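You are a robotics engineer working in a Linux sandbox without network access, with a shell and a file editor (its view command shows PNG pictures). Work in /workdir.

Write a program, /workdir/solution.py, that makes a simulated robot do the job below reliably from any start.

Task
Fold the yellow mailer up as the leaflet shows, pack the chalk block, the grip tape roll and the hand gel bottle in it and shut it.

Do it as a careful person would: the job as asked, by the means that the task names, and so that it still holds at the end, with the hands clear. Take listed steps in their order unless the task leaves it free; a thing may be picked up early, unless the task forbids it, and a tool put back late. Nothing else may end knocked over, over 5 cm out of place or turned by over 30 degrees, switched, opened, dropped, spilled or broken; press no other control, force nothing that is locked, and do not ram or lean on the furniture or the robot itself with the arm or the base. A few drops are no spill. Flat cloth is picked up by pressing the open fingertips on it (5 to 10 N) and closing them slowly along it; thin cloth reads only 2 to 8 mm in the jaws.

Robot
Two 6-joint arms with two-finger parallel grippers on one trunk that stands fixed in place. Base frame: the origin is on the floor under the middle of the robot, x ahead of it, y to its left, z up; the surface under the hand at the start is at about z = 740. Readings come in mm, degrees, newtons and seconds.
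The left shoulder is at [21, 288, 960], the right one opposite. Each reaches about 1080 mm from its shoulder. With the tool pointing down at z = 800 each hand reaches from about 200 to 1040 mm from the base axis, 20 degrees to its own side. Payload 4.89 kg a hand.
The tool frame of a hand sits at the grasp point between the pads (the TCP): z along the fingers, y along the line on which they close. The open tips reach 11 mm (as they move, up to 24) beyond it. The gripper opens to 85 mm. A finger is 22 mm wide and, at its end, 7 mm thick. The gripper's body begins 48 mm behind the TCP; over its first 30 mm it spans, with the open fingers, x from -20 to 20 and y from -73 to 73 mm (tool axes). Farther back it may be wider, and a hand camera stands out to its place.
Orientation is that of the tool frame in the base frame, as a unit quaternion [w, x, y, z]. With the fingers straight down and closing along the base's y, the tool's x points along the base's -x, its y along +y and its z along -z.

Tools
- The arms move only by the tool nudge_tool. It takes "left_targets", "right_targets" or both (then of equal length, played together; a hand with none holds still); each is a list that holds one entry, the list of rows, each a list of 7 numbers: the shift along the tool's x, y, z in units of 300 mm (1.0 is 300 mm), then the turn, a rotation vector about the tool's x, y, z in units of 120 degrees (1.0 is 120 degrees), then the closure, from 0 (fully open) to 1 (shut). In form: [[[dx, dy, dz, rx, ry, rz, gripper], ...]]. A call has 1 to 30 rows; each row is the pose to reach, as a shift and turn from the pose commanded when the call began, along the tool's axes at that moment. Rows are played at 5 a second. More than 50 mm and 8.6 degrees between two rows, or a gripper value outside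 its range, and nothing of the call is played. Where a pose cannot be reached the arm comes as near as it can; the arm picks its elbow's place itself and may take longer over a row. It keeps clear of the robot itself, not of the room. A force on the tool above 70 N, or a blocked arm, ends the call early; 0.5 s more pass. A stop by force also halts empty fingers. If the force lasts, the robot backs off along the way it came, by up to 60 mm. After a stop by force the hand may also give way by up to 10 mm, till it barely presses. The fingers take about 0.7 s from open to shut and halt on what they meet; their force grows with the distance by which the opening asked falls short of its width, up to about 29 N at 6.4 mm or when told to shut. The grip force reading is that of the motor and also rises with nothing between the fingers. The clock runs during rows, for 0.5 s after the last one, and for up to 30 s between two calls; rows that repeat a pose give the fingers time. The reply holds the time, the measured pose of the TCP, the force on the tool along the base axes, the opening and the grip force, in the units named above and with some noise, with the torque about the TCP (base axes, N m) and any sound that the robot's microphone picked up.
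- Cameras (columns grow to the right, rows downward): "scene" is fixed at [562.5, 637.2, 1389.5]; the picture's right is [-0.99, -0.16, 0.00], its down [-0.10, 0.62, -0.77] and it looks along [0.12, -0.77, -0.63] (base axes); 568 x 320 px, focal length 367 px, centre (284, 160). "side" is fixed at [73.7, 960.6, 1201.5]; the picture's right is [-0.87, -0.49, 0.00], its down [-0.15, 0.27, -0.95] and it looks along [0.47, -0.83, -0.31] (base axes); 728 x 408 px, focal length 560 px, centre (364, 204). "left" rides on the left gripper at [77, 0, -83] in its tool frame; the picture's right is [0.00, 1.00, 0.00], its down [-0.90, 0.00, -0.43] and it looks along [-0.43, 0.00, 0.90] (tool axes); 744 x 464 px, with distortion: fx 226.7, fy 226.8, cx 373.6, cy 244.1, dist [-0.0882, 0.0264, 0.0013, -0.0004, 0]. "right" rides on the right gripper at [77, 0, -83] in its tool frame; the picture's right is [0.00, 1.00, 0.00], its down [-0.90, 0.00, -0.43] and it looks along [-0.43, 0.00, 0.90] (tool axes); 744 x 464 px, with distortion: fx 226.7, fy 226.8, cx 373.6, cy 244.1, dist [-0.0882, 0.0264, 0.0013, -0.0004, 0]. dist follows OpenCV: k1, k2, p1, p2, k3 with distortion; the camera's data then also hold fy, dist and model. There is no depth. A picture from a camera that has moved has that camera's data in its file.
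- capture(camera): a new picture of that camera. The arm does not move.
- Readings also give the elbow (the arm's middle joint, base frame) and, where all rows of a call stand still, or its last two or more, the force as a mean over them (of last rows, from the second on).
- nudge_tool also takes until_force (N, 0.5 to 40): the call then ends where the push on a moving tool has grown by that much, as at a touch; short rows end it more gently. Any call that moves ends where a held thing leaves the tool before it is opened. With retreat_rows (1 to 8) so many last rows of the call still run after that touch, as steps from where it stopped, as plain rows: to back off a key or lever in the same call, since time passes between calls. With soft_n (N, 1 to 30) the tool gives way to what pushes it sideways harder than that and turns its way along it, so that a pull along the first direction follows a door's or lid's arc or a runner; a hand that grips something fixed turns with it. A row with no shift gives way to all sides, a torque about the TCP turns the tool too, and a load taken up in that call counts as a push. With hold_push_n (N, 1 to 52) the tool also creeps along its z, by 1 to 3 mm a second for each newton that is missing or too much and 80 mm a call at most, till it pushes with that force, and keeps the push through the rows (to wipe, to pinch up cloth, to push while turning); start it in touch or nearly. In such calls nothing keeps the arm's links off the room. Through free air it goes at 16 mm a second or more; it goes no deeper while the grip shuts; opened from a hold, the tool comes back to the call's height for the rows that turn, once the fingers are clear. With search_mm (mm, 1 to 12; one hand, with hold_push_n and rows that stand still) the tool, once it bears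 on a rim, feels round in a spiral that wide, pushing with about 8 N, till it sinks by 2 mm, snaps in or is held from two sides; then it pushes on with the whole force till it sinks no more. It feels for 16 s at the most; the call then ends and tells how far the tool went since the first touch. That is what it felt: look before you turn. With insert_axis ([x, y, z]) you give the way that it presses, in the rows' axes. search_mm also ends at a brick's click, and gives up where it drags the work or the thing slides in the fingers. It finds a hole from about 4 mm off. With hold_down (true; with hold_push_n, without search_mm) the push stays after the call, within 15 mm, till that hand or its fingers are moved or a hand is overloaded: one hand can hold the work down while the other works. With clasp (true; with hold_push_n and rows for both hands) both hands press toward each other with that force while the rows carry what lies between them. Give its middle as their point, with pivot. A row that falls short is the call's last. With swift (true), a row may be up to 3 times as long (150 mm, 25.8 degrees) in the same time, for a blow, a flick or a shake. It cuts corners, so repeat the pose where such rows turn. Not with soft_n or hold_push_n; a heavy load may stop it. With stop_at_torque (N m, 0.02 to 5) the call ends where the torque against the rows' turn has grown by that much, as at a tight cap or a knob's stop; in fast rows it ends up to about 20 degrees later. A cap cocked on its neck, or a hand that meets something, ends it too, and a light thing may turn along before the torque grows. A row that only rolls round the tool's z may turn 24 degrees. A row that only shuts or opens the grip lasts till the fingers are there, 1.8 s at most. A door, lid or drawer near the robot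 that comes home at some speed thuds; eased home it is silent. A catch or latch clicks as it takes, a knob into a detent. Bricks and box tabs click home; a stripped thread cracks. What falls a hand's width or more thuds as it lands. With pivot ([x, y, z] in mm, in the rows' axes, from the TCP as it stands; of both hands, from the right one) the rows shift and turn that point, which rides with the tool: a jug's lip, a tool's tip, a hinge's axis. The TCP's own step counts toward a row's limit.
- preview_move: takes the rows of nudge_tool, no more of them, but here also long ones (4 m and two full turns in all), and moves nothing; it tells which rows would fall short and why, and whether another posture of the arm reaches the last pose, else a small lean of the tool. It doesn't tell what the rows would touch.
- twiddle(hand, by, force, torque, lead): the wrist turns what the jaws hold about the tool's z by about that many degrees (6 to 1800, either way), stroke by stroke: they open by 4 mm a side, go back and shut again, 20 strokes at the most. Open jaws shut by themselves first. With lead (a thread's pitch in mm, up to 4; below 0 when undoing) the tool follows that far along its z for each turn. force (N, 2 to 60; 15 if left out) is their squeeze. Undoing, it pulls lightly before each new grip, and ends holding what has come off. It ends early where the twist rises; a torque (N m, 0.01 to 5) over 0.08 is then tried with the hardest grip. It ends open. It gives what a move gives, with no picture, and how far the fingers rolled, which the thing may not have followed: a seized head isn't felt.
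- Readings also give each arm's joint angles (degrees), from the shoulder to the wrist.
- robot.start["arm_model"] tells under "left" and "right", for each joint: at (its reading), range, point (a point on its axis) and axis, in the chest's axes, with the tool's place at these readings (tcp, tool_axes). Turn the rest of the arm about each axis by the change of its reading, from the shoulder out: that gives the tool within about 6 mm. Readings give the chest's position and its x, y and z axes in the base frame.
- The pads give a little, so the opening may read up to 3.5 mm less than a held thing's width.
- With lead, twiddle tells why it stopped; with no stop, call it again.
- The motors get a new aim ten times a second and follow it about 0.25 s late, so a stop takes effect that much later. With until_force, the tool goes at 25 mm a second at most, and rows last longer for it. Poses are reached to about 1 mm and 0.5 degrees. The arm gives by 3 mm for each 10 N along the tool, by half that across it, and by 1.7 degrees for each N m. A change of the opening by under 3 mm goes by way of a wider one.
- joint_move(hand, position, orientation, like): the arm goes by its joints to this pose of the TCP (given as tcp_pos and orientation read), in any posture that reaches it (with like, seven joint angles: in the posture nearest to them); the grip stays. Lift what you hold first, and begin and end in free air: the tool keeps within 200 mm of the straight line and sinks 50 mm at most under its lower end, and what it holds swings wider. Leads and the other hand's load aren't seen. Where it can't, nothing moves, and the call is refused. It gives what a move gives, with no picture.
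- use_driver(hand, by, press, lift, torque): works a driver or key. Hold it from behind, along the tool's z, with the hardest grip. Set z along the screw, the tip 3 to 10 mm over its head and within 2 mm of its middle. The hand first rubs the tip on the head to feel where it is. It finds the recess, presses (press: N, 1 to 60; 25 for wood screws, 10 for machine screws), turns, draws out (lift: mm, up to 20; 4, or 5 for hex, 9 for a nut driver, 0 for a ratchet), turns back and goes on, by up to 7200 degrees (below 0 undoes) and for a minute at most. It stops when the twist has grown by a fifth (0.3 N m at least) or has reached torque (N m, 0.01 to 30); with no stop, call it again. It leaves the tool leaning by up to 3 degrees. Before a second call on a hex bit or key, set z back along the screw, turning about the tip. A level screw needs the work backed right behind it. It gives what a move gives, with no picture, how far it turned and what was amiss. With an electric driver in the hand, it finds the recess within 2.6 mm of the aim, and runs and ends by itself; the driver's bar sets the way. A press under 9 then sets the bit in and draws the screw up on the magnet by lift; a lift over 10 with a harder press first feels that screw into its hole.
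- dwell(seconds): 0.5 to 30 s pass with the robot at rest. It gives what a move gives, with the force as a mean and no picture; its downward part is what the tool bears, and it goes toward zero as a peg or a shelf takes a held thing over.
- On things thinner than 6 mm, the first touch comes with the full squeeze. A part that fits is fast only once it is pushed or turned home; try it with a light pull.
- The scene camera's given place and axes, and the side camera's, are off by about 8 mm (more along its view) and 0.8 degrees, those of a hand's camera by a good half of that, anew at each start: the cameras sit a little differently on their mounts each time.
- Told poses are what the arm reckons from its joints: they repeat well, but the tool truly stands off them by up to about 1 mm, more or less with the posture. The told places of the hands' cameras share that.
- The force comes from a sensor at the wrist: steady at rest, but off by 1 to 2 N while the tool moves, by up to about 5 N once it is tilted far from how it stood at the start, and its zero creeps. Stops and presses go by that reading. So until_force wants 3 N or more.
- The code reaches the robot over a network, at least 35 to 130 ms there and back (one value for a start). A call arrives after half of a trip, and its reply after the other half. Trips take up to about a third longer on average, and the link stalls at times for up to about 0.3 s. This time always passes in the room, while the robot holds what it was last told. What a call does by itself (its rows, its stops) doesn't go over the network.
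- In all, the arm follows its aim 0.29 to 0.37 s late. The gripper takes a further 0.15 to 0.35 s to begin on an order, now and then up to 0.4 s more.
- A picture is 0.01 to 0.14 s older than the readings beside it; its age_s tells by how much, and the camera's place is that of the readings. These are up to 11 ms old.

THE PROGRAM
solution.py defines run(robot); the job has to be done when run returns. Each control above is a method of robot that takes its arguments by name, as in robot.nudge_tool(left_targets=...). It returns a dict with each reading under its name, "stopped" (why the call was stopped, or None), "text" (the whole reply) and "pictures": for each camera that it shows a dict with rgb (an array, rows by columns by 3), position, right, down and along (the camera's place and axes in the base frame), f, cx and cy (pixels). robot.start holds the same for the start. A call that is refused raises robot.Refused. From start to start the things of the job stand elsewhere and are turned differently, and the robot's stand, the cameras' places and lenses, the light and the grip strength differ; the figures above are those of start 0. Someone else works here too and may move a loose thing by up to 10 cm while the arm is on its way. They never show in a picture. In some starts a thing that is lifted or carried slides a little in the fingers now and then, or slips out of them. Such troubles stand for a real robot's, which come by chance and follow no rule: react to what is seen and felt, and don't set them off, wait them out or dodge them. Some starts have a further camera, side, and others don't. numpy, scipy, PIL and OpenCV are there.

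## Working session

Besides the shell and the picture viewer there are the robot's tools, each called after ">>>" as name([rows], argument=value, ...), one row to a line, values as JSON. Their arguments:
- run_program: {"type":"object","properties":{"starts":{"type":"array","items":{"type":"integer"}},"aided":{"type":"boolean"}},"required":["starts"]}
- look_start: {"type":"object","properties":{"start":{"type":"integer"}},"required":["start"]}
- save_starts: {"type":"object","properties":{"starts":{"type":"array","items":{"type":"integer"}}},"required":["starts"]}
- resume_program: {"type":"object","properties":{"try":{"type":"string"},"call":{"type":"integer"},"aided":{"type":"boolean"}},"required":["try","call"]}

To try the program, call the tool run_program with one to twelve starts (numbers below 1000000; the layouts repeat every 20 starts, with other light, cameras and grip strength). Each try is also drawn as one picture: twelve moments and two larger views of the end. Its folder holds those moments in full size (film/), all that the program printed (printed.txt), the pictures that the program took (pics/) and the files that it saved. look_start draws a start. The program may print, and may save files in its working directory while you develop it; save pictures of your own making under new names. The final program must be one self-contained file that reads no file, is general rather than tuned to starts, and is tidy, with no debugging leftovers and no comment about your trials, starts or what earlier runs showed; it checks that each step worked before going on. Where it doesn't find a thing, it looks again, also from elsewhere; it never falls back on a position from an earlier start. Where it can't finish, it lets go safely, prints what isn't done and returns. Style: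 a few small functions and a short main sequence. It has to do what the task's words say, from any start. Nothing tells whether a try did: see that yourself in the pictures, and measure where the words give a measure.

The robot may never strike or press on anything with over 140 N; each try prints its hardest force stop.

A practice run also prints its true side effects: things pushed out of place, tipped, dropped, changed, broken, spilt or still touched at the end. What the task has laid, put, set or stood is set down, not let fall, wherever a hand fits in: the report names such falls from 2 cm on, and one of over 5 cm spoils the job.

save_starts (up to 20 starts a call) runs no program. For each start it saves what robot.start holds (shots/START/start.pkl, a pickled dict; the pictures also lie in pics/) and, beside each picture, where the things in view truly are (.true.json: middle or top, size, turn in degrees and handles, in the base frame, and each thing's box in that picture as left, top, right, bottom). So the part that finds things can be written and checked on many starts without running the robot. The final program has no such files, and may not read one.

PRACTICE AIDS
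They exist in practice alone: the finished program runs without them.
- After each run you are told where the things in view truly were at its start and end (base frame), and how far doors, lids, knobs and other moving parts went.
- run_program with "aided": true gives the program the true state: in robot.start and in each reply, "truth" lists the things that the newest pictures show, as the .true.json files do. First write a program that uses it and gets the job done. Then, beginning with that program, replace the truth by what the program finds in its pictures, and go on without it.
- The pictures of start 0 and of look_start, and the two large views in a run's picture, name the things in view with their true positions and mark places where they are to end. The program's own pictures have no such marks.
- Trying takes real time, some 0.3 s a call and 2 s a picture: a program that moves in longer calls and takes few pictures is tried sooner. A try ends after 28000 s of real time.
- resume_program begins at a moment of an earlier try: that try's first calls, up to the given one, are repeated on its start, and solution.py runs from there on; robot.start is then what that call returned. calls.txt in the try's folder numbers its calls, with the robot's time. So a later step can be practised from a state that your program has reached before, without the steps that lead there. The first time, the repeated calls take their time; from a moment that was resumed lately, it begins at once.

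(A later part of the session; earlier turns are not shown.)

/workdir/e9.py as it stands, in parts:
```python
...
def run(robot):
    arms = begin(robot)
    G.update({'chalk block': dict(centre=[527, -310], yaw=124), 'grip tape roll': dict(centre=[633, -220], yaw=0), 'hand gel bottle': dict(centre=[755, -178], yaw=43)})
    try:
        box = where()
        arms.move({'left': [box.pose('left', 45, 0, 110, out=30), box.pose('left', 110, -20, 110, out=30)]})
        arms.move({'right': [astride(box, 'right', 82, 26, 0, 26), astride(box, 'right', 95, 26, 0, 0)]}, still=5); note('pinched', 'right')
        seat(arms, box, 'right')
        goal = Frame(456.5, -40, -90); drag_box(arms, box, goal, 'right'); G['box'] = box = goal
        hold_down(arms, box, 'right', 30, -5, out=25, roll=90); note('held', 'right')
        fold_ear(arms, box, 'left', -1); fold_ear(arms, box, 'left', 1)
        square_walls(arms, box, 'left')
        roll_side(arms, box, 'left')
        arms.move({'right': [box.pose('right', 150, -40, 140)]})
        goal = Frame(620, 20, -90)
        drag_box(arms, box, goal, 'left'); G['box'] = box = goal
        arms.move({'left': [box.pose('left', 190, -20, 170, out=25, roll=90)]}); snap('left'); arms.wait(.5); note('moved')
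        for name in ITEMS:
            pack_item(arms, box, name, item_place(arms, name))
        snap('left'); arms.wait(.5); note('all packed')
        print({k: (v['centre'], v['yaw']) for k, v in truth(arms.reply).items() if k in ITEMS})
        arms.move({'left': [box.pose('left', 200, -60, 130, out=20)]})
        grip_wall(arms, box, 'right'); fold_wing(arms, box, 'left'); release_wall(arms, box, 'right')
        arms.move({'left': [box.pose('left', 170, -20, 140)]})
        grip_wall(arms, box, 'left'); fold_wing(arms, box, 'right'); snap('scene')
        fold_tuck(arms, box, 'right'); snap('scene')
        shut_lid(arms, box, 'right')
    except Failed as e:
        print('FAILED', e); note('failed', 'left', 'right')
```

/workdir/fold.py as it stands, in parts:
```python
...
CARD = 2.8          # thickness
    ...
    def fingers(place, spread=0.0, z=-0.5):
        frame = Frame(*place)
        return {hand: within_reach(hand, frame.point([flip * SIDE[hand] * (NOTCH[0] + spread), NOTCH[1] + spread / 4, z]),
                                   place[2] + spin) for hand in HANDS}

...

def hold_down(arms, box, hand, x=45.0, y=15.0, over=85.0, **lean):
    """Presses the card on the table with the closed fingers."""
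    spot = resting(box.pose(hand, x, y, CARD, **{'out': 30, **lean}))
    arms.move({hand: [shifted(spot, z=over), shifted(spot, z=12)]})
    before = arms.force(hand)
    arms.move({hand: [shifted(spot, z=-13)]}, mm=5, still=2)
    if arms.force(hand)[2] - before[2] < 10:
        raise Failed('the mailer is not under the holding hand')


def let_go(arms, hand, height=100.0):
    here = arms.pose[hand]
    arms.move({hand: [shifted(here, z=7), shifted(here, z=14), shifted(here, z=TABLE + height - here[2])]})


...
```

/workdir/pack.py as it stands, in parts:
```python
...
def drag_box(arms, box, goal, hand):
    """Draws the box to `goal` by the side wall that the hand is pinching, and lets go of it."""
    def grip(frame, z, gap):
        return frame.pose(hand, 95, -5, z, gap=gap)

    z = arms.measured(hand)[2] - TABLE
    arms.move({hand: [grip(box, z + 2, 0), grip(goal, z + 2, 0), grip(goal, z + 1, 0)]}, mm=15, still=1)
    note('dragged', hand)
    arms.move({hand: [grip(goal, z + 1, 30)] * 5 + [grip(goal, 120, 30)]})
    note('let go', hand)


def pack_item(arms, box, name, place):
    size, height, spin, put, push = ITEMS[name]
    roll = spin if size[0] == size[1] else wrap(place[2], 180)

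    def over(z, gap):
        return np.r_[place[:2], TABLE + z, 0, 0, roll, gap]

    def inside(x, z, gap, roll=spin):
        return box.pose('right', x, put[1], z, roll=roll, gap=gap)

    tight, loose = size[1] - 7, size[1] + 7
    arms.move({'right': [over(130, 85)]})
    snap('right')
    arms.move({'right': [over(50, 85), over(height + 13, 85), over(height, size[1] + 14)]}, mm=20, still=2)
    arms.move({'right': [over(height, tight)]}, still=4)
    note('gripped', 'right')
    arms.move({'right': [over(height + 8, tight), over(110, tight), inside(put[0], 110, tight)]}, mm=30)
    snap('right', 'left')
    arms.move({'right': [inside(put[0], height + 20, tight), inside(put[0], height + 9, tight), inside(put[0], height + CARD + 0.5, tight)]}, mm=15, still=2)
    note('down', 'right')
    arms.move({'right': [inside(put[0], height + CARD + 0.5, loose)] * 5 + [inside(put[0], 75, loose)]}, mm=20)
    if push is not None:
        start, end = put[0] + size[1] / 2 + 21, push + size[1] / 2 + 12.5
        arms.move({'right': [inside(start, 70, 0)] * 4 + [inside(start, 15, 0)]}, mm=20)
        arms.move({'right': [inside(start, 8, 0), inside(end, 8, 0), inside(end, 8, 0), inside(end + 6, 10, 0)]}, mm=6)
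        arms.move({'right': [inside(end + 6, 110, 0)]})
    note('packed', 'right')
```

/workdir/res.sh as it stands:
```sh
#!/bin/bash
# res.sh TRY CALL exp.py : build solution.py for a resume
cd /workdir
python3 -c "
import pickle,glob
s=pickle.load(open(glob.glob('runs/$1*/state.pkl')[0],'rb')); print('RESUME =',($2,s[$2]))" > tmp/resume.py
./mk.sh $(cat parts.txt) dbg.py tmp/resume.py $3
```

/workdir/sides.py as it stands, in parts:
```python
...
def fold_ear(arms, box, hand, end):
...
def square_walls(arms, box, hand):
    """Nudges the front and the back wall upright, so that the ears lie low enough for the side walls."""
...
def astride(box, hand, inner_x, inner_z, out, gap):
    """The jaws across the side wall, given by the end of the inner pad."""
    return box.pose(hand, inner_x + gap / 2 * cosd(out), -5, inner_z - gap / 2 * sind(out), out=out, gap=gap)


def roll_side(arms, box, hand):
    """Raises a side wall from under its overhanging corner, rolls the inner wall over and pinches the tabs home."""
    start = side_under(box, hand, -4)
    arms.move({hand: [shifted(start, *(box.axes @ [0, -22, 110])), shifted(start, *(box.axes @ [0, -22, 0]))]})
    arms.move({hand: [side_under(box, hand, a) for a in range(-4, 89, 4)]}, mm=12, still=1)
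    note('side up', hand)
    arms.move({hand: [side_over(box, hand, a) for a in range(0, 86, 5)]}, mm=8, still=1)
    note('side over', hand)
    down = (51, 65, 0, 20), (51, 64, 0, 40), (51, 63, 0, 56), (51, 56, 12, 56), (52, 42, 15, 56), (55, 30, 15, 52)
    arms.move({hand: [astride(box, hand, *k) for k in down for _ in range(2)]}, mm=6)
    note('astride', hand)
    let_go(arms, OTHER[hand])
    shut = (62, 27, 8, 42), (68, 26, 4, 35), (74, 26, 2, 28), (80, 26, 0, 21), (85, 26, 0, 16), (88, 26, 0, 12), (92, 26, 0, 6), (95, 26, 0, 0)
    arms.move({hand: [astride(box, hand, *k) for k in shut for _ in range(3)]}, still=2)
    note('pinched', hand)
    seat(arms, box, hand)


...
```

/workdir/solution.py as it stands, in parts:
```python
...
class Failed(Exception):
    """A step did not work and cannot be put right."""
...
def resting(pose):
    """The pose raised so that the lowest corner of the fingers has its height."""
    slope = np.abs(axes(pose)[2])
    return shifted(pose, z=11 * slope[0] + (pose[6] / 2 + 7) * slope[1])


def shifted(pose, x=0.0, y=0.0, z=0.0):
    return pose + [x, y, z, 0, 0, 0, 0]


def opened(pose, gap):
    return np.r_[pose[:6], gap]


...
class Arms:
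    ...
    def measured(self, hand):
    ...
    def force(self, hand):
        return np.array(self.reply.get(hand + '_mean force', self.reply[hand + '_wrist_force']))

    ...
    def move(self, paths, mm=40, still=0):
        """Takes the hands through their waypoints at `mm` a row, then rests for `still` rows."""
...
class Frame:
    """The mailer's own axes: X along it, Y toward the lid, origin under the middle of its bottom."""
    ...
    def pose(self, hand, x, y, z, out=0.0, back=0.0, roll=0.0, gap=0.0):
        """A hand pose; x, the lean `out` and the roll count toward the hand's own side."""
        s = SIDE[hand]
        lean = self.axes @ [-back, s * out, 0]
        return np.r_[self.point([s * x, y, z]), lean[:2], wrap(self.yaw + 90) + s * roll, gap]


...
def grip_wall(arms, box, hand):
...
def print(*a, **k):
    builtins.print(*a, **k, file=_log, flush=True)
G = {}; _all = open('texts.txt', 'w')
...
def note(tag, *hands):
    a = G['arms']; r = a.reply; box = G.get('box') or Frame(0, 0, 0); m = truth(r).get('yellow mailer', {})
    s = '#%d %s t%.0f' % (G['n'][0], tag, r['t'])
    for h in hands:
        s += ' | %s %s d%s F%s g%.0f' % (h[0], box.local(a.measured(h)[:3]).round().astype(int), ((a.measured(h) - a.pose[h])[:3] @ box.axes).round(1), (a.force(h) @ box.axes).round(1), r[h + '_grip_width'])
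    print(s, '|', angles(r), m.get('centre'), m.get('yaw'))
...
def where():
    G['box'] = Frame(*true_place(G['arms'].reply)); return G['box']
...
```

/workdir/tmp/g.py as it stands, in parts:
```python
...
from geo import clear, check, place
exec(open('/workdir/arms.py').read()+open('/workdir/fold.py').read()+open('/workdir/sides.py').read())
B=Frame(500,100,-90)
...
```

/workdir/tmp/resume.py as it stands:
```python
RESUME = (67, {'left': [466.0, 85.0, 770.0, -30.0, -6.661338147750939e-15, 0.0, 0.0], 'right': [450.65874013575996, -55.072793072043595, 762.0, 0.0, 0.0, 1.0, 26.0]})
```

```bash
cd /workdir
python3 - <<'E'
s=open('fold.py').read()
i=s.index('def hold_down'); j=s.index('def let_go')
s=s[:i]+'''def hold_down(arms, box, hand, x=45.0, y=15.0, over=85.0, depth=13.0, **lean):
    """Presses the card on the table with the closed fingers."""
    spot = resting(box.pose(hand, x, y, CARD, **{'out': 30, **lean}))
    arms.move({hand: [shifted(spot, z=over), shifted(spot, z=12)]}, still=3)
    before = arms.force(hand)
    arms.move({hand: [shifted(spot, z=-depth)]}, mm=5, still=3)
    push = arms.force(hand) - before
    if push[2] < 0.8 * depth:
        raise Failed('the mailer is not under the holding hand')
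    arms.move({hand: [shifted(arms.pose[hand], *(0.45 * push[:2]))]}, still=2)
    note('held', hand)


'''+s[j:]
open('fold.py','w').write(s)
s=open('sides.py').read()
i=s.index('    shut = (62')
s=s[:i]+'''    shut = (62, 27, 8, 42), (68, 26, 4, 35), (74, 26, 2, 28), (80, 26, 0, 21), (85, 26, 0, 16), (88, 26, 0, 12), (91.5, 26, 0, 6.5)
    arms.move({hand: [astride(box, hand, *k) for k in shut for _ in range(3)]}, still=2)
    note('pinched', hand)
    print(arms.reply[hand + '_grasp_force'])
    arms.move({hand: [astride(box, hand, 91.5, 12, 0, 6.5)]}, mm=2, still=3)
    note('slid', hand)
    arms.move({hand: [astride(box, hand, 82, 12, 0, 26)] * 4 + [astride(box, hand, 82, 72, 0, 26)]}, mm=25)
    note('opened', hand)
    arms.move({hand: [box.pose(hand, 95, 10, 72)] * 3 + [box.pose(hand, 95, 10, 62)]})
    arms.move({hand: [box.pose(hand, 95, 10, 49)]}, mm=2, still=3)
    note('pressed', hand)
    arms.move({hand: [box.pose(hand, 95, 10, 60), box.pose(hand, 95, -5, 75)]}, mm=6, still=2)
    note('seated', hand)
'''
open('sides.py','w').write(s)
s=open('pack.py').read()
i=s.index("    z = arms.measured(hand)"); j=s.index('def pack_item')
s=s[:i]+'''    arms.move({hand: [grip(box, 75, 30)] * 3 + [grip(box, 30, 30)] + [grip(box, 30, 0)] * 5}, mm=25)
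    arms.move({hand: [grip(box, 31.5, 0), grip(goal, 31.5, 0), grip(goal, 30, 0)]}, mm=15, still=1)
    note('dragged', hand)
    arms.move({hand: [grip(goal, 30, 30)] * 5 + [grip(goal, 120, 30)]})


'''+s[j:]
s=s.replace("arms.move({'right': [over(130, 85)]})","""gate = box.pose('right', 235, 0, 110, gap=85)
    arms.move({'right': [opened(gate, 40), over(130, 85)]})""")
s=s.replace("over(110, tight), inside(put[0], 110, tight)]}, mm=30)","over(85, tight), inside(235, 85, tight), inside(put[0], 85, tight)]}, mm=30)")
open('pack.py','w').write(s)
s=open('e9.py').read()
i=s.index("        box = where()"); j=s.index("        arms.move({'left': [box.pose('left', 190, -20, 170")
s=s[:i]+'''        box = where()
        let_go(arms, 'left'); arms.move({'left': [box.pose('left', 130, -30, 110, out=20)], 'right': [box.pose('right', 140, 0, 130, out=30)]})
        hold_down(arms, box, 'right', depth=7); box = where()
        fold_ear(arms, box, 'left', -1); fold_ear(arms, box, 'left', 1)
        let_go(arms, 'right'); arms.move({'right': [box.pose('right', 150, 0, 130, out=25)], 'left': [box.pose('left', 140, 0, 130, out=30)]})
        hold_down(arms, box, 'left', depth=7); box = where()
        square_walls(arms, box, 'right'); box = where()
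        roll_side(arms, box, 'right'); box = where()
        arms.move({'left': [box.pose('left', 110, 0, 120, out=20)]})
        goal = Frame(456.5, -40, -90); drag_box(arms, box, goal, 'right'); G['box'] = box = goal
        hold_down(arms, box, 'right', 30, -5, depth=7, out=25, roll=90); box = where()
        roll_side(arms, box, 'left'); box = where()
        arms.move({'right': [box.pose('right', 150, -40, 140)]})
        goal = Frame(620, 20, -90)
        drag_box(arms, box, goal, 'left'); box = where()
'''+s[j:]
s=s.replace("        grip_wall(arms, box, 'right');","        box = where(); grip_wall(arms, box, 'right');")
open('e9.py','w').write(s)
E
./res.sh 026 46 e9.py; python3 -m py_compile solution.py
```

```text
(no output)
```

>>> resume_program(try="026_start18", call=46, aided=true)

```text
start 18: the program ran to its end; ended at 215 s after 25 calls; force stops 1, the hardest at 70 N; side effects: kit box is still touched; kit box right side is still touched; kit box right roll is still touched; kit box right inner is still touched; picture: runs/029_start18/film.png
truly, at the start (base frame, mm): yellow mailer middle [629.0, 56.0, 741.0], turned -95.0 degrees; chalk block middle [527.0, -310.0, 755.0], turned 124.0 degrees; yellow mailer inside top [633.0, 55.0, 743.0], turned -95.0 degrees; grip tape roll middle [633.0, -220.0, 752.0], turned -27.0 degrees; hand gel bottle middle [755.0, -178.0, 751.0], turned 43.0 degrees; yellow mailer front wall middle [544.0, 63.0, 741.0], turned to 0.0 degrees (shut 90.0, open 0.0); yellow mailer left front ear middle [555.0, 184.0, 741.0], turned to -0.0 degrees (shut 90.0, open 0.0); yellow mailer left outer wall middle [640.0, 181.0, 741.0], turned to -0.0 degrees (shut 90.0, open 0.0); yellow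 mailer left wall top middle [643.0, 212.0, 741.0], turned to 0.0 degrees (shut 90.0, open 0.0); yellow mailer left inner wall middle [646.0, 242.0, 741.0], turned to 0.0 degrees (shut 90.0, open 0.0); yellow mailer right front ear middle [534.0, -57.0, 741.0], turned to -0.0 degrees (shut 90.0, open 0.0); yellow mailer back wall middle [716.0, 48.0, 741.0], turned to -0.0 degrees (shut 90.0, open 0.0); yellow mailer left back ear middle [725.0, 169.0, 741.0], turned to 0.0 degrees (shut 90.0, open 0.0); vinyl hand weight middle [594.0, -490.0, 764.0], turned 0.0 degrees; yellow mailer right outer wall middle [619.0, -70.0, 741.0], turned to -0.0 degrees (shut 90.0, open 0.0); vinyl hand weight middle [506.0, -490.0, 761.0], turned 0.0 degrees
truly, at the end (base frame, mm): yellow mailer middle [486.0, 48.0, 741.0], turned -78.0 degrees; chalk block middle [527.0, -310.0, 755.0], turned 124.0 degrees; yellow mailer inside top [490.0, 49.0, 743.0], turned -78.0 degrees; grip tape roll middle [633.0, -220.0, 752.0], turned -27.0 degrees; hand gel bottle middle [755.0, -178.0, 751.0], turned 43.0 degrees; yellow mailer right front ear middle [466.0, -52.0, 773.0], turned to 92.6 degrees (shut 90.0, open 0.0); yellow mailer right wall top middle [506.0, -45.0, 799.0], turned to 42.4 degrees (shut 90.0, open 0.0); yellow mailer right inner wall middle [501.0, -23.0, 784.0], turned to 87.8 degrees (shut 90.0, open 0.0); yellow mailer right outer wall middle [506.0, -48.0, 769.0], turned to 90.0 degrees (shut 90.0, open 0.0); yellow mailer left front ear middle [425.0, 139.0, 773.0], turned to 77.2 degrees (shut 90.0, open 0.0); yellow mailer left back ear middle [505.0, 161.0, 773.0], turned to 65.4 degrees (shut 90.0, open 0.0); yellow mailer right back ear middle [544.0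, -35.0, 773.0], turned to 92.9 degrees (shut 90.0, open 0.0); yellow mailer left outer wall middle [460.0, 172.0, 742.0], turned to 0.7 degrees (shut 90.0, open 0.0); yellow mailer front wall middle [422.0, 35.0, 768.0], turned to 76.9 degrees (shut 90.0, open 0.0); yellow mailer back wall middle [550.0, 62.0, 768.0], turned to 76.3 degrees (shut 90.0, open 0.0); yellow mailer left wall top middle [453.0, 202.0, 742.0], turned to 0.0 degrees (shut 90.0, open 0.0)
truly, parts that move: yellow mailer front wall turns from 90 (shut) to 0 (open) degrees: 0 at the start, -0.1 to 146.8 on the way, 76.9 at the end; yellow mailer left front ear turns from 90 (shut) to 0 (open) degrees: -0 at the start, -27.9 to 145 on the way, 77.2 at the end; yellow mailer left outer wall turns from 90 (shut) to 0 (open) degrees: -0 at the start, -0 to 1.2 on the way, 0.7 at the end; yellow mailer left wall top turns from 90 (shut) to 0 (open) degrees: 0 at the start, 0 to 0.1 on the way, 0 at the end; yellow mailer left inner wall turns from 90 (shut) to 0 (open) degrees: 0 at the start, 0 to 0 on the way, 0 at the end; yellow mailer right front ear turns from 90 (shut) to 0 (open) degrees: -0 at the start, -27.9 to 147.2 on the way, 92.6 at the end; yellow mailer back wall turns from 90 (shut) to 0 (open) degrees: -0 at the start, -0.3 to 144.6 on the way, 76.3 at the end; yellow mailer left back ear turns from 90 (shut) to 0 (open) degrees: 0 at the start, -19.7 to 145.6 on the way, 65.4 at the end
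```

```bash
cd /workdir && ./lg 250
```

```text
01:09
runs/029_start18
#51 held t156 | r [47 14 10] d[ 1.3  2.6 10.9] F[-1.1 -0.2 28.2] g0 | bwall=92 fwall=82 lfear=-13 lid=-2 rbear=74 rfear=79 rlwing=-1 rwtop=1 [459.0, 39.0, 742.0] -86.0
#53 ear t164 | l [-69 -25  16] d[-0.9  0.3  0.3] F[ 0.4 -0.1  1.1] g0 | bwall=92 fwall=81 lbear=-8 lfear=145 rbear=73 rfear=78 rlwing=-1 rowall=1 rwtop=1 [459.0, 39.0, 744.0] -86.0
#56 ear t174 | l [-68  26  16] d[-0.7 -0.6 -0.2] F[ 1.5 -1.2  1.8] g0 | bwall=92 fwall=80 lbear=146 lfear=82 llwing=-1 rbear=72 rfear=77 rowall=2 rwtop=1 [459.0, 39.0, 744.0] -86.0
#62 held t185 | l [-47  15  10] d[-1.5  3.  10.8] F[ 1.8 -1.2 34.6] g0 | bwall=92 fwall=80 lbear=77 lfear=81 llwing=-1 lid=-2 rfear=76 rlwing=-1 [467.0, 41.0, 742.0] -89.0
#63 back nudged t188 | r [119  60 120] d[0.7 0.1 0.3] F[-0.1  2.4 -0.4] g0 | bwall=92 fwall=79 lbear=77 lfear=81 llwing=-1 lowall=1 rbear=71 rlwing=10 [466.0, 41.0, 743.0] -90.0
#65 front nudged t195 | r [ 61 -71  45] d[ 1.2 -1.3 -0.5] F[ 1.5 -3.6 -0.9] g0 | bwall=92 fwall=79 lbear=76 lfear=79 llwing=-1 lowall=1 lid=-1 rbear=71 rfear=76 [473.0, 41.0, 743.0] -86.0
#66 nudged t196 | r [ 60 -90  90] d[-0.  -0.5 -0.3] F[ 0.1 -0.1 -1.9] g0 | bwall=92 fwall=78 lbear=76 lfear=78 llwing=-1 lowall=1 lid=-1 rfear=76 [473.0, 41.0, 743.0] -86.0
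#68 side up t204 | r [110 -45  65] d[ 0.4 -1.4 -0.3] F[ 1.  -3.   0.7] g0 | bwall=78 fwall=77 lbear=65 lfear=76 lowall=1 rbear=90 rfear=90 rowall=90 rwtop=2 [479.0, 40.0, 741.0] -82.0
#69 side over t210 | r [52 -5 67] d[ 0.2 -0.4  0.3] F[-0.3  1.   2.1] g0 | bwall=76 fwall=77 lbear=64 lfear=76 lowall=1 rbear=104 rfear=104 riwall=19 rowall=93 rwtop=61 [485.0, 39.0, 741.0] -78.0
#70 astride t214 | r [87 -4 40] d[ 6.9  1.1 16.3] F[23.8 -6.8 34.9] g62 | bwall=76 fwall=77 lbear=65 lfear=76 lowall=1 rbear=103 rfear=104 riwall=89 rowall=93 rwtop=28 [486.0, 43.0, 741.0] -77.0
   #71: stopped in row 2 (left hand): the force on the tool passed its limit at 70 N (the readings are from after the stop); the commanded pose is now the measured one
FAILED stopped in row 2 (left hand): the force on the tool passed its limit at 70 N (the readings are from after the stop); the commanded pose is now the measured one
#71 failed t215 | l [-47   0   5] d[0. 0. 0.] F[ 1.1 -2.1  6.5] g0 | r [86 -4 37] d[ 6.4  1.1 13.9] F[ 0.1 -0.8  2.4] g56 | bwall=76 fwall=77 lbear=65 lfear=77 lowall=1 rbear=93 rfear=93 riwall=88 rowall=90 rwtop=42 [486.0, 48.0, 741.0] -78.0
```

```bash
cd /workdir && python3 - <<'E'
s=open('fold.py').read()
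s=s.replace("""    if push[2] < 0.8 * depth:
        raise Failed('the mailer is not under the holding hand')""","""    if push[2] < 0.8 * depth or arms.measured(hand)[2] > spot[2] + 3:
        raise Failed('the holding hand is not on the flat card')""")
s=s.replace("def let_go(","""def hold_inside(arms, box, hand):
    \"\"\"Holds the bottom down with the hand turned so that it fits between the folded ears.\"\"\"
    hold_down(arms, box, hand, 30, -5, depth=7, out=25, roll=90)


def let_go(""")
open('fold.py','w').write(s)
s=open('e9.py').read()
s=s.replace("hold_down(arms, box, 'right', depth=7)","hold_inside(arms, box, 'right')").replace("hold_down(arms, box, 'left', depth=7)","hold_inside(arms, box, 'left')").replace("hold_down(arms, box, 'right', 30, -5, depth=7, out=25, roll=90)","hold_inside(arms, box, 'right')")
s=s.replace("'right': [box.pose('right', 140, 0, 130, out=30)]","'right': [box.pose('right', 140, -20, 130, out=30)]")
open('e9.py','w').write(s)
E
./res.sh 026 46 e9.py; python3 -m py_compile solution.py
```

```text
(no output)
```

>>> resume_program(try="026_start18", call=46, aided=true)

```text
start 18: the program ran to its end; ended at 508 s after 146 calls; force stops 0; side effects: none; picture: runs/030_start18/film.png
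truly, at the start (base frame, mm): yellow mailer middle [629.0, 56.0, 741.0], turned -95.0 degrees; chalk block middle [527.0, -310.0, 755.0], turned 124.0 degrees; yellow mailer inside top [633.0, 55.0, 743.0], turned -95.0 degrees; grip tape roll middle [633.0, -220.0, 752.0], turned -27.0 degrees; hand gel bottle middle [755.0, -178.0, 751.0], turned 43.0 degrees; yellow mailer front wall middle [544.0, 63.0, 741.0], turned to 0.0 degrees (shut 90.0, open 0.0); yellow mailer left front ear middle [555.0, 184.0, 741.0], turned to -0.0 degrees (shut 90.0, open 0.0); yellow mailer left outer wall middle [640.0, 181.0, 741.0], turned to -0.0 degrees (shut 90.0, open 0.0); yellow mailer left wall top middle [643.0, 212.0, 741.0], turned to 0.0 degrees (shut 90.0, open 0.0); yellow mailer left inner wall middle [646.0, 242.0, 741.0], turned to 0.0 degrees (shut 90.0, open 0.0); yellow mailer right front ear middle [534.0, -57.0, 741.0], turned to -0.0 degrees (shut 90.0, open 0.0); yellow mailer back wall middle [716.0, 48.0, 741.0], turned to -0.0 degrees (shut 90.0, open 0.0); yellow mailer left back ear middle [725.0, 169.0, 741.0], turned to 0.0 degrees (shut 90.0, open 0.0); vinyl hand weight middle [594.0, -490.0, 764.0], turned 0.0 degrees; yellow mailer right outer wall middle [619.0, -70.0, 741.0], turned to -0.0 degrees (shut 90.0, open 0.0); vinyl hand weight middle [506.0, -490.0, 761.0], turned 0.0 degrees
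truly, at the end (base frame, mm): yellow mailer middle [589.0, 20.0, 741.0], turned -92.0 degrees; chalk block middle [599.0, 29.0, 758.0], turned 178.0 degrees; yellow mailer inside top [593.0, 20.0, 743.0], turned -92.0 degrees; grip tape roll middle [581.0, -28.0, 755.0], turned -28.0 degrees; hand gel bottle middle [600.0, 78.0, 754.0], turned -1.0 degrees; yellow mailer lid middle [601.0, 20.0, 831.0], turned to 51.3 degrees (shut 90.0, open 0.0); yellow mailer tuck flap middle [532.0, 22.0, 870.0], turned to 28.2 degrees (shut 90.0, open 0.0); yellow mailer left lid wing middle [591.0, 108.0, 816.0], turned to 87.7 degrees (shut 90.0, open 0.0); yellow mailer right lid wing middle [585.0, -67.0, 816.0], turned to 87.7 degrees (shut 90.0, open 0.0); yellow mailer back wall middle [648.0, 19.0, 769.0], turned to 91.4 degrees (shut 90.0, open 0.0); yellow mailer right wall top middle [586.0, -75.0, 797.0], turned to 82.8 degrees (shut 90.0, open 0.0); yellow mailer left wall top middle [592.0, 115.0, 797.0], turned to 85.3 degrees (shut 90.0, open 0.0); yellow mailer front wall middle [528.0, 22.0, 769.0], turned to 84.9 degrees (shut 90.0, open 0.0); yellow mailer right inner wall middle [587.0, -71.0, 770.0], turned to 96.4 degrees (shut 90.0, open 0.0); yellow mailer left inner wall middle [592.0, 112.0, 770.0], turned to 93.9 degrees (shut 90.0, open 0.0); yellow mailer right back ear middle [619.0, -76.0, 767.0], turned to 89.5 degrees (shut 90.0, open 0.0)
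truly, parts that move: yellow mailer front wall turns from 90 (shut) to 0 (open) degrees: 0 at the start, 0 to 92.3 on the way, 84.9 at the end; yellow mailer left front ear turns from 90 (shut) to 0 (open) degrees: -0 at the start, -13.1 to 145.3 on the way, 89.5 at the end; yellow mailer left outer wall turns from 90 (shut) to 0 (open) degrees: -0 at the start, -0 to 90.4 on the way, 89.5 at the end; yellow mailer left wall top turns from 90 (shut) to 0 (open) degrees: 0 at the start, 0 to 93.7 on the way, 85.3 at the end; yellow mailer left inner wall turns from 90 (shut) to 0 (open) degrees: 0 at the start, 0 to 109.5 on the way, 93.9 at the end; yellow mailer right front ear turns from 90 (shut) to 0 (open) degrees: -0 at the start, -0 to 90 on the way, 89.5 at the end; yellow mailer back wall turns from 90 (shut) to 0 (open) degrees: -0 at the start, -0 to 91.4 on the way, 91.4 at the end; yellow mailer left back ear turns from 90 (shut) to 0 (open) degrees: 0 at the start, -7.6 to 142.9 on the way, 89.5 at the end
```

```bash
cd /workdir && ./lg 250
```

```text
01:22
runs/030_start18
#51 held t158 | r [30 -5  7] d[-0.6  2.1  7. ] F[ 0.2  0.3 15.8] g0 | bwall=79 fwall=84 lfear=-13 lid=1 rbear=79 rfear=82 rwtop=1 [453.0, 40.0, 741.0] -89.0
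#53 ear t165 | l [-68 -26  16] d[ 0.1 -0.2  0.3] F[ 0.2 -0.1  1.5] g0 | bwall=79 fwall=86 lbear=-8 lfear=145 rbear=79 rfear=82 rwtop=1 [453.0, 40.0, 741.0] -89.0
#56 ear t176 | l [-68  27  17] d[-0.5 -0.1  0.6] F[ 1.6 -1.   2.4] g0 | bwall=80 fwall=84 lbear=143 lfear=82 lid=1 rbear=79 rfear=82 [453.0, 40.0, 741.0] -89.0
#62 held t191 | l [-30  -5   7] d[0.3 1.8 6.8] F[ 4.3 -1.7 21.7] g0 | bwall=79 fwall=84 lbear=80 lfear=82 lid=1 rbear=79 rfear=82 rlwing=-1 [453.0, 39.0, 741.0] -89.0
#63 back nudged t194 | r [119  60 120] d[ 0.5 -0.4 -0. ] F[-0.5  2.3 -1.7] g0 | bwall=90 fwall=84 lbear=80 lfear=82 lid=3 rbear=79 rlwing=12 [452.0, 39.0, 741.0] -89.0
#65 front nudged t201 | r [ 60 -71  46] d[ 0.3 -0.9 -0.2] F[-0.4 -2.2 -1.7] g0 | bwall=86 fwall=92 lbear=80 lfear=82 lid=1 rbear=79 rfear=82 rwtop=1 [452.0, 39.0, 741.0] -89.0
#66 nudged t202 | r [ 60 -90  90] d[ 0.5 -0.4  0.3] F[-0.2  0.3 -1.8] g0 | bwall=86 fwall=88 lbear=80 lfear=82 lid=1 rbear=79 rfear=82 [452.0, 39.0, 741.0] -89.0
#68 side up t211 | r [110 -45  65] d[ 0.  -0.9 -0.3] F[0.8 1.  0.9] g0 | bwall=81 fwall=85 lbear=80 lfear=82 rbear=89 rfear=89 riwall=3 rowall=89 rwtop=4 [454.0, 40.0, 741.0] -88.0
#69 side over t216 | r [52 -5 67] d[ 0.3 -0.5  0.4] F[0.1 1.6 1.9] g0 | bwall=82 fwall=85 lbear=80 lfear=82 lid=1 rbear=90 rfear=90 riwall=20 rowall=90 rwtop=62 [454.0, 40.0, 741.0] -88.0
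#70 astride t221 | r [80 -5 24] d[ 0.3 -0.2  0.3] F[-0.7  0.   0.8] g53 | bwall=84 fwall=85 lbear=80 lfear=82 rbear=89 rfear=89 riwall=40 rlwing=1 rowall=88 rwtop=88 [454.0, 40.0, 741.0] -88.0
   #72: stopped in row 18 (right hand): the held thing left the tool; the commanded pose is now the measured one
#73 pinched t229 | r [94 -5 26] d[-0.4  0.2 -0.4] F[ 0.5 -0.4  0.7] g9 | fwall=85 lbear=80 lfear=81 lid=1 rbear=90 rfear=90 riwall=110 rlwing=1 rowall=90 rwtop=70 [455.0, 40.0, 742.0] -89.0
13.7
   #74: heard: click, click
#74 slid t232 | r [94 -4 19] d[-0.7  1.   6.9] F[-0.2 -0.5 17.9] g10 | fwall=85 lfear=81 lid=1 rbear=90 rfear=90 riwall=100 rlwing=1 rowall=90 rwtop=81 [455.0, 40.0, 741.0] -89.0
#75 opened t235 | r [96 -5 72] d[ 0.5 -0.2 -0. ] F[-0.1  0.1 -0.4] g26 | fwall=85 lfear=81 lid=1 rbear=90 rfear=90 riwall=99 rlwing=1 rowall=90 rwtop=80 [455.0, 40.0, 741.0] -89.0
#77 pressed t239 | r [94 10 58] d[-0.7  0.3  9.1] F[ 1.5 -6.6 21.9] g0 | fwall=85 lfear=81 lid=1 rbear=90 rfear=90 riwall=94 rlwing=1 rowall=90 rwtop=85 [455.0, 40.0, 741.0] -89.0
#78 seated t241 | r [96 -5 75] d[0.5 0.  0.2] F[-0.1 -0.  -0.4] g0 | fwall=85 lfear=81 lid=1 rbear=90 rfear=90 riwall=94 rlwing=1 rowall=90 rwtop=85 [455.0, 40.0, 741.0] -89.0
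#81 dragged t250 | r [175  -6  30] d[ 0.3  0.4 -0.3] F[-0.5 -0.3 -0.6] g10 | bwall=85 fwall=85 lid=1 rbear=90 rfear=90 riwall=95 rlwing=1 rowall=90 rwtop=85 [457.0, -40.0, 742.0] -90.0
#85 held t261 | r [30 -4  7] d[-0.1  2.9  7. ] F[-1.4  2.1 16.8] g0 | bwall=85 fwall=85 lid=1 rbear=90 rfear=90 riwall=95 rlwing=1 rowall=90 rwtop=84 [457.0, -40.0, 741.0] -90.0
#87 side up t269 | l [-110  -44   66] d[ 0.1 -0.4  0.5] F[1.3 0.7 2.8] g0 | bwall=85 fwall=85 lfear=89 liwall=3 lowall=89 lwtop=4 rbear=90 rfear=90 riwall=95 rowall=90 rwtop=84 [458.0, -40.0, 741.0] -90.0
#88 side over t275 | l [-52  -5  68] d[-0.1 -0.4  1.1] F[-0.1  0.3  2.8] g0 | bwall=85 fwall=85 lfear=90 liwall=13 lowall=90 lwtop=67 rbear=90 rfear=90 riwall=95 rowall=90 rwtop=84 [458.0, -41.0, 741.0] -90.0
#89 astride t279 | l [-81  -6  24] d[-0.4 -0.6  1. ] F[1.7 0.2 3.7] g52 | fwall=85 lbear=89 lfear=89 liwall=34 lowall=88 lwtop=93 rbear=90 rfear=90 riwall=95 rowall=90 rwtop=84 [457.0, -41.0, 741.0] -90.0
#91 pinched t286 | l [-95  -5  27] d[ 0.  -0.3  1.2] F[ 0.2 -0.5  3.3] g9 | lbear=90 lfear=90 liwall=110 lowall=90 lwtop=70 lid=1 riwall=95 rlwing=1 rowall=90 rwtop=84 [458.0, -40.0, 741.0] -90.0
19.0
   #92: heard: click, click
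#92 slid t289 | l [-95  -4  22] d[0.1 0.7 9.6] F[-3.4 -4.6 24.4] g10 | lbear=90 lfear=90 liwall=100 lowall=90 lwtop=81 lid=1 riwall=95 rlwing=1 rowall=90 rwtop=84 [458.0, -40.0, 741.0] -90.0
#93 opened t292 | l [-95  -6  72] d[ 0.1 -0.6  0.2] F[-0.2 -0.2  0.1] g26 | lbear=90 lfear=90 liwall=99 lowall=90 lwtop=80 lid=1 riwall=95 rlwing=1 rowall=90 rwtop=84 [458.0, -40.0, 741.0] -90.0
#95 pressed t296 | l [-94  10  58] d[ 1.2 -0.2  9.1] F[-0.4 -4.4 21.1] g0 | lbear=90 lfear=90 liwall=92 lowall=90 lwtop=87 lid=1 riwall=95 rlwing=1 rowall=90 rwtop=84 [458.0, -40.0, 741.0] -90.0
#96 seated t298 | l [-95  -5  75] d[ 0.1 -0.1  0.2] F[-0.  -0.3  0.1] g0 | lbear=90 lfear=90 liwall=92 lowall=89 lwtop=88 lid=1 riwall=95 rlwing=1 rowall=90 rwtop=84 [458.0, -40.0, 741.0] -90.0
#99 dragged t309 | l [-155  157   30] d[ 0.3 -0.4  0.1] F[-0.  -0.8  0. ] g10 | bwall=85 fwall=85 lbear=90 lfear=90 liwall=93 lowall=90 lwtop=88 lid=1 riwall=95 [621.0, 20.0, 742.0] -90.0
#103 moved t317 | lbear=90 lfear=90 liwall=93 lowall=89 lwtop=87 lid=1 rfear=90 rwtop=84 [621.0, 20.0, 741.0] -90.0
#109 gripped t326 | r [198 134   5] d[ 0.3 -0.2 -0.5] F[ 0.1 -0.6 -0.6] g40 | lfear=90 liwall=93 lowall=89 lwtop=87 rbear=90 rfear=90 riwall=95 rlwing=1 rowall=90 rwtop=84 [621.0, 20.0, 741.0] -90.0
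#113 down t333 | r [-27   7   9] d[ 0.7 -0.   0.1] F[-0.3  0.5 -0.7] g40 | bwall=85 fwall=85 lfear=90 liwall=93 lowall=89 lwtop=87 lid=1 rbear=90 riwall=95 rowall=90 rwtop=84 [621.0, 20.0, 741.0] -90.0
#117 packed t343 | r [-18   7 110] d[ 0.3 -0.2  0.1] F[0.2 0.4 0. ] g0 | bwall=85 fwall=85 lfear=90 liwall=93 lowall=89 lwtop=87 lid=1 rlwing=1 rwtop=84 [621.0, 20.0, 741.0] -90.0
#123 gripped t352 | r [330 -94  13] d[ 0.3 -0.5  0.2] F[-0.2 -0.2 -0.5] g50 | lfear=90 liwall=93 lowall=89 lwtop=87 lid=1 rfear=90 [621.0, 20.0, 741.0] -90.0
#127 down t360 | r [14  7 17] d[ 0.3 -0.2  0.5] F[-0.3 -0.2 -0.7] g50 | bwall=85 fwall=85 liwall=93 lowall=89 lwtop=87 lid=1 rbear=90 rfear=90 riwall=95 rowall=90 rwtop=84 [621.0, 20.0, 741.0] -90.0
#131 packed t368 | r [ 35   7 110] d[ 0.2  0.3 -0.3] F[-0.4  0.4 -0.7] g0 | bwall=85 fwall=85 lid=1 rbear=90 rfear=90 riwall=95 rlwing=1 rowall=90 rwtop=84 [621.0, 20.0, 741.0] -90.0
#137 gripped t379 | r [240  12  14] d[0.4 0.4 0.6] F[-0.   0.  -0.9] g51 | lfear=90 liwall=93 lowall=89 lwtop=87 rbear=90 rfear=90 riwall=95 rlwing=1 rowall=90 rwtop=84 [621.0, 20.0, 741.0] -90.0
#141 down t384 | r [49 -9 17] d[ 0.2 -0.1  0.5] F[-0.   0.4  0.1] g51 | bwall=85 fwall=85 liwall=93 lwtop=87 lid=1 rbear=90 rfear=90 riwall=95 rlwing=1 rowall=90 rwtop=84 [621.0, 20.0, 741.0] -90.0
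#142 packed t386 | r [49 -9 74] d[ 0.3 -0.4 -0.6] F[ 0.3 -0.5 -0.2] g58 | bwall=85 fwall=85 lwtop=87 lid=1 rbear=90 rfear=90 riwall=95 rlwing=1 rowall=90 rwtop=84 [621.0, 20.0, 741.0] -90.0
#144 all packed t388 | bwall=85 fwall=85 lwtop=87 lid=1 rbear=90 rfear=90 riwall=95 rlwing=1 rowall=90 rwtop=84 [621.0, 20.0, 741.0] -90.0
{'chalk block': ([627.0, 29.0, 758.0], -180.0), 'grip tape roll': ([611.0, -29.0, 755.0], -27.0), 'hand gel bottle': ([627.0, 76.0, 754.0], 2.0)}
#147 wall gripped t398 | r [ 96 -15  41] d[ 0.7  0.7 -0.6] F[0.1 0.8 2.7] g10 | bwall=85 fwall=85 lwtop=87 lid=1 rbear=90 rfear=90 riwall=96 rlwing=1 rowall=90 rwtop=84 [621.0, 20.0, 742.0] -90.0
#149 wing t402 | l [-120   41  111] d[0.  0.3 1. ] F[0.5 2.3 3.7] g0 | fwall=85 liwall=93 llwing=23 lowall=90 lwtop=86 rbear=90 rfear=90 riwall=96 rlwing=1 rowall=90 rwtop=84 [618.0, 20.0, 743.0] -89.0
#150 wing t404 | l [-91  31 112] d[-0.3 -0.8  0.4] F[ 0.2 -0.1  4.7] g0 | fwall=85 liwall=93 llwing=92 lowall=90 lwtop=86 rbear=90 rfear=90 riwall=96 rlwing=1 rowall=90 rwtop=84 [620.0, 18.0, 742.0] -90.0
#151 wing t409 | l [-62  43 112] d[ 0.3 -0.6  1.1] F[ 1.6 -1.3  3.8] g0 | fwall=85 llwing=157 lwtop=86 lid=-5 rbear=90 rfear=90 riwall=97 rlwing=1 rowall=90 rwtop=84 [622.0, 18.0, 742.0] -91.0
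#152 wing released t411 | l [-175   35  132] d[ 0.9 -0.1  1. ] F[ 2.6 -0.9  4.5] g0 | bwall=91 fwall=85 llwing=87 lwtop=86 lid=-1 rbear=90 rfear=90 riwall=97 rlwing=1 rowall=90 rwtop=84 [621.0, 19.0, 742.0] -90.0
#156 wall gripped t421 | l [-94 -16  43] d[ 0.6 -0.1  0.8] F[2.6 1.1 3.7] g10 | bwall=91 fwall=85 lfear=90 liwall=94 llwing=87 lowall=90 lwtop=86 lid=-1 rfear=90 rwtop=83 [621.0, 19.0, 742.0] -90.0
#158 wing t426 | r [121  41 109] d[ 1.2  0.8 -0.7] F[ 2.1  2.  -2.8] g0 | fwall=85 lfear=90 liwall=94 llwing=87 lowall=90 lwtop=86 rbear=90 riwall=96 rlwing=26 rowall=90 rwtop=83 [618.0, 19.0, 743.0] -91.0
#159 wing t428 | r [ 92  32 111] d[ 1.3 -0.3 -1.2] F[ 2.2  1.3 -0.4] g0 | fwall=85 lfear=90 liwall=94 llwing=87 lowall=90 lwtop=86 rbear=90 riwall=96 rlwing=92 rowall=90 rwtop=83 [621.0, 21.0, 743.0] -90.0
#160 wing t432 | r [ 63  44 110] d[ 1.4  0.1 -0.6] F[ 1.7 -1.2 -0.4] g0 | fwall=85 lfear=90 liwall=95 llwing=87 lowall=90 lwtop=86 lid=-5 rbear=90 riwall=96 rlwing=155 rwtop=83 [623.0, 21.0, 742.0] -89.0
#161 wing released t435 | r [177  35 130] d[ 0.7 -0.4 -0.7] F[-0.8  0.2 -1.6] g0 | bwall=91 fwall=85 lfear=90 liwall=95 llwing=87 lowall=90 lwtop=86 lid=-1 rlwing=86 rowall=90 rwtop=83 [622.0, 20.0, 741.0] -90.0
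#164 tuck gripped t441 | r [ 46  79 183] d[ 0.7  0.1 -0.9] F[-1.1 -1.  -0.4] g3 | bwall=90 fwall=85 lfear=90 liwall=95 llwing=87 lowall=90 lwtop=86 lid=-8 rlwing=86 rwtop=83 tflap=2 [622.0, 20.0, 742.0] -90.0
#165 tuck 75 t448 | r [ 46  65 175] d[ 0.9  0.4 -0.2] F[ 0.7 -1.1  4.5] g3 | bwall=87 fwall=85 lfear=90 liwall=95 llwing=87 lowall=90 lwtop=86 lid=-3 rlwing=86 rwtop=83 tflap=75 [622.0, 20.0, 741.0] -90.0
#166 tuck released t451 | r [ 46  43 225] d[ 0.8  0.3 -0.3] F[-0.8 -0.6  1.4] g24 | bwall=87 fwall=85 lfear=90 liwall=95 llwing=87 lowall=90 lwtop=86 lid=-1 riwall=96 rlwing=86 tflap=37 [622.0, 20.0, 742.0] -90.0
#168 (20, 34, 0, 56) t455 | r [ 46  89 202] d[ 1.2  0.3 -0.9] F[ 0.2 -0.  -1.1] g56 | bwall=87 fwall=85 lfear=90 liwall=95 llwing=87 lowall=90 lwtop=86 lid=-1 riwall=96 rlwing=86 tflap=37 [622.0, 20.0, 742.0] -90.0
#169 (27, 24, 0, 56) t457 | r [ 46  82 193] d[ 0.6  1.2 -0.9] F[ 0.   0.1 -0.8] g56 | bwall=87 fwall=85 lfear=90 liwall=95 llwing=87 lowall=90 lwtop=86 lid=2 rlwing=86 rwtop=83 tflap=37 [622.0, 20.0, 742.0] -90.0
#170 (32, 12, 0, 56) t458 | r [ 46  75 183] d[1.3 0.4 0.1] F[-0.8  0.9  1.2] g56 | bwall=87 fwall=85 lfear=90 liwall=95 llwing=87 lowall=90 lwtop=86 lid=8 rlwing=86 rwtop=83 tflap=39 [621.0, 20.0, 742.0] -90.0
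#171 (33, 2, 0, 56) t460 | r [ 45  73 173] d[0.4 0.8 0.4] F[0.  0.7 2.7] g56 | bwall=87 fwall=85 lfear=90 liwall=95 llwing=87 lowall=90 lwtop=86 lid=11 rlwing=86 rwtop=83 tflap=39 [621.0, 20.0, 741.0] -90.0
#172 (33, -10, -12, 56) t461 | r [ 46  70 155] d[ 1.3  0.  -0. ] F[-1.   0.8 -1.7] g56 | bwall=91 fwall=85 lfear=90 liwall=95 llwing=87 lowall=90 lwtop=85 lid=10 rlwing=86 rwtop=83 tflap=37 [621.0, 20.0, 742.0] -90.0
#173 (32, -22, -15, 52) t464 | r [ 46  68 142] d[ 0.6  0.7 -0.5] F[-0.3  0.7 -1.4] g52 | bwall=91 fwall=85 lfear=90 liwall=95 llwing=87 lowall=90 lwtop=85 lid=12 rlwing=86 rwtop=83 tflap=37 [621.0, 20.0, 742.0] -90.0
#174 (28, -32, -12, 45) t465 | r [ 46  68 134] d[ 0.7  0.6 -0.2] F[-0.4  1.5 -0.2] g45 | bwall=91 fwall=85 lfear=90 liwall=95 llwing=87 lowall=90 lwtop=85 lid=11 rlwing=86 rwtop=83 tflap=36 [620.0, 20.0, 742.0] -90.0
#175 (20, -34, -6, 32) t466 | r [ 46  70 135] d[ 0.6  0.2 -0.4] F[-0.3  1.8 -1.2] g32 | bwall=91 fwall=85 lfear=90 liwall=95 llwing=87 lowall=90 lwtop=85 lid=8 rlwing=86 rwtop=83 tflap=36 [621.0, 20.0, 742.0] -90.0
#176 (13, -34, 0, 20) t467 | r [ 46  71 136] d[ 0.7 -0.2 -0.5] F[-0.1  1.2 -0.6] g20 | bwall=91 fwall=85 lfear=90 liwall=95 llwing=87 lowall=90 lwtop=85 lid=5 rlwing=86 rwtop=83 tflap=36 [621.0, 20.0, 742.0] -90.0
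#177 (8, -34, 0, 12) t468 | r [ 46  72 136] d[ 0.6 -0.1 -0.8] F[ 0.1  0.3 -0.4] g12 | bwall=91 fwall=85 lfear=90 liwall=95 llwing=87 lowall=90 lwtop=85 lid=2 rlwing=86 rwtop=83 tflap=36 [621.0, 20.0, 742.0] -90.0
#179 tuck free t482 | r [ 46  75 200] d[ 1.   0.9 -0.2] F[ 0.6 -0.  -0.8] g56 | bwall=91 fwall=85 lfear=90 liwall=95 llwing=87 lowall=90 lwtop=85 lid=2 rlwing=86 rwtop=83 tflap=36 [621.0, 20.0, 742.0] -90.0
#182 lid 40 t489 | r [  1  13 139] d[0.9 0.6 0.3] F[-1.2  0.6  2.7] g0 | bwall=91 fwall=85 lfear=90 liwall=95 llwing=87 lowall=90 lwtop=85 lid=31 rlwing=86 rwtop=83 tflap=36 [620.0, 20.0, 742.0] -90.0
#184 lid 50 t494 | r [  1  -2 123] d[0.6 0.4 1.1] F[0.4 1.6 2.5] g0 | bwall=91 fwall=85 liwall=94 llwing=87 lwtop=85 lid=32 rbear=90 riwall=96 rlwing=86 rwtop=83 tflap=36 [595.0, 20.0, 741.0] -92.0
#185 lid 60 t496 | r [  0 -11 107] d[0.5 0.6 0.9] F[-0.9  0.9  3.4] g0 | bwall=91 fwall=85 liwall=94 llwing=87 lwtop=85 lid=44 rbear=90 riwall=96 rlwing=87 rwtop=83 tflap=36 [595.0, 20.0, 741.0] -92.0
#186 lid 70 t498 | r [  0 -19  92] d[0.3 0.9 0.9] F[-0.8  1.7  2.9] g0 | bwall=91 fwall=85 liwall=94 llwing=88 lowall=90 lwtop=85 lid=57 riwall=96 rlwing=88 rwtop=83 tflap=36 [595.0, 20.0, 741.0] -92.0
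#187 lid 80 t500 | r [  0 -30  76] d[0.3 0.3 0.5] F[0.8 1.3 2.9] g0 | bwall=91 fwall=85 liwall=94 llwing=88 lwtop=85 lid=72 riwall=96 rlwing=88 rowall=90 rwtop=83 tflap=36 [590.0, 20.0, 741.0] -92.0
#188 lid 90 t502 | r [  0 -34  61] d[0.4 0.9 3.3] F[0.2 1.6 9. ] g0 | bwall=91 fwall=85 liwall=94 llwing=89 lwtop=85 lid=86 riwall=96 rlwing=89 rowall=90 rwtop=83 tflap=30 [589.0, 20.0, 741.0] -92.0
#189 lid 93 t504 | r [  0 -34  60] d[0.4 0.7 6.9] F[ 1.7 -0.1 16.4] g0 | bwall=91 fwall=85 liwall=94 llwing=89 lwtop=85 lid=87 riwall=96 rlwing=89 rowall=90 rwtop=83 tflap=20 [589.0, 20.0, 741.0] -92.0
#192 lid released t508 | r [  1 -11 106] d[ 0.7  0.6 -0.7] F[-0.6 -0.1 -0.7] g0 | bwall=91 fwall=85 liwall=94 llwing=88 lwtop=85 lid=51 rbear=90 riwall=96 rlwing=88 rwtop=83 tflap=28 [589.0, 20.0, 741.0] -92.0
```

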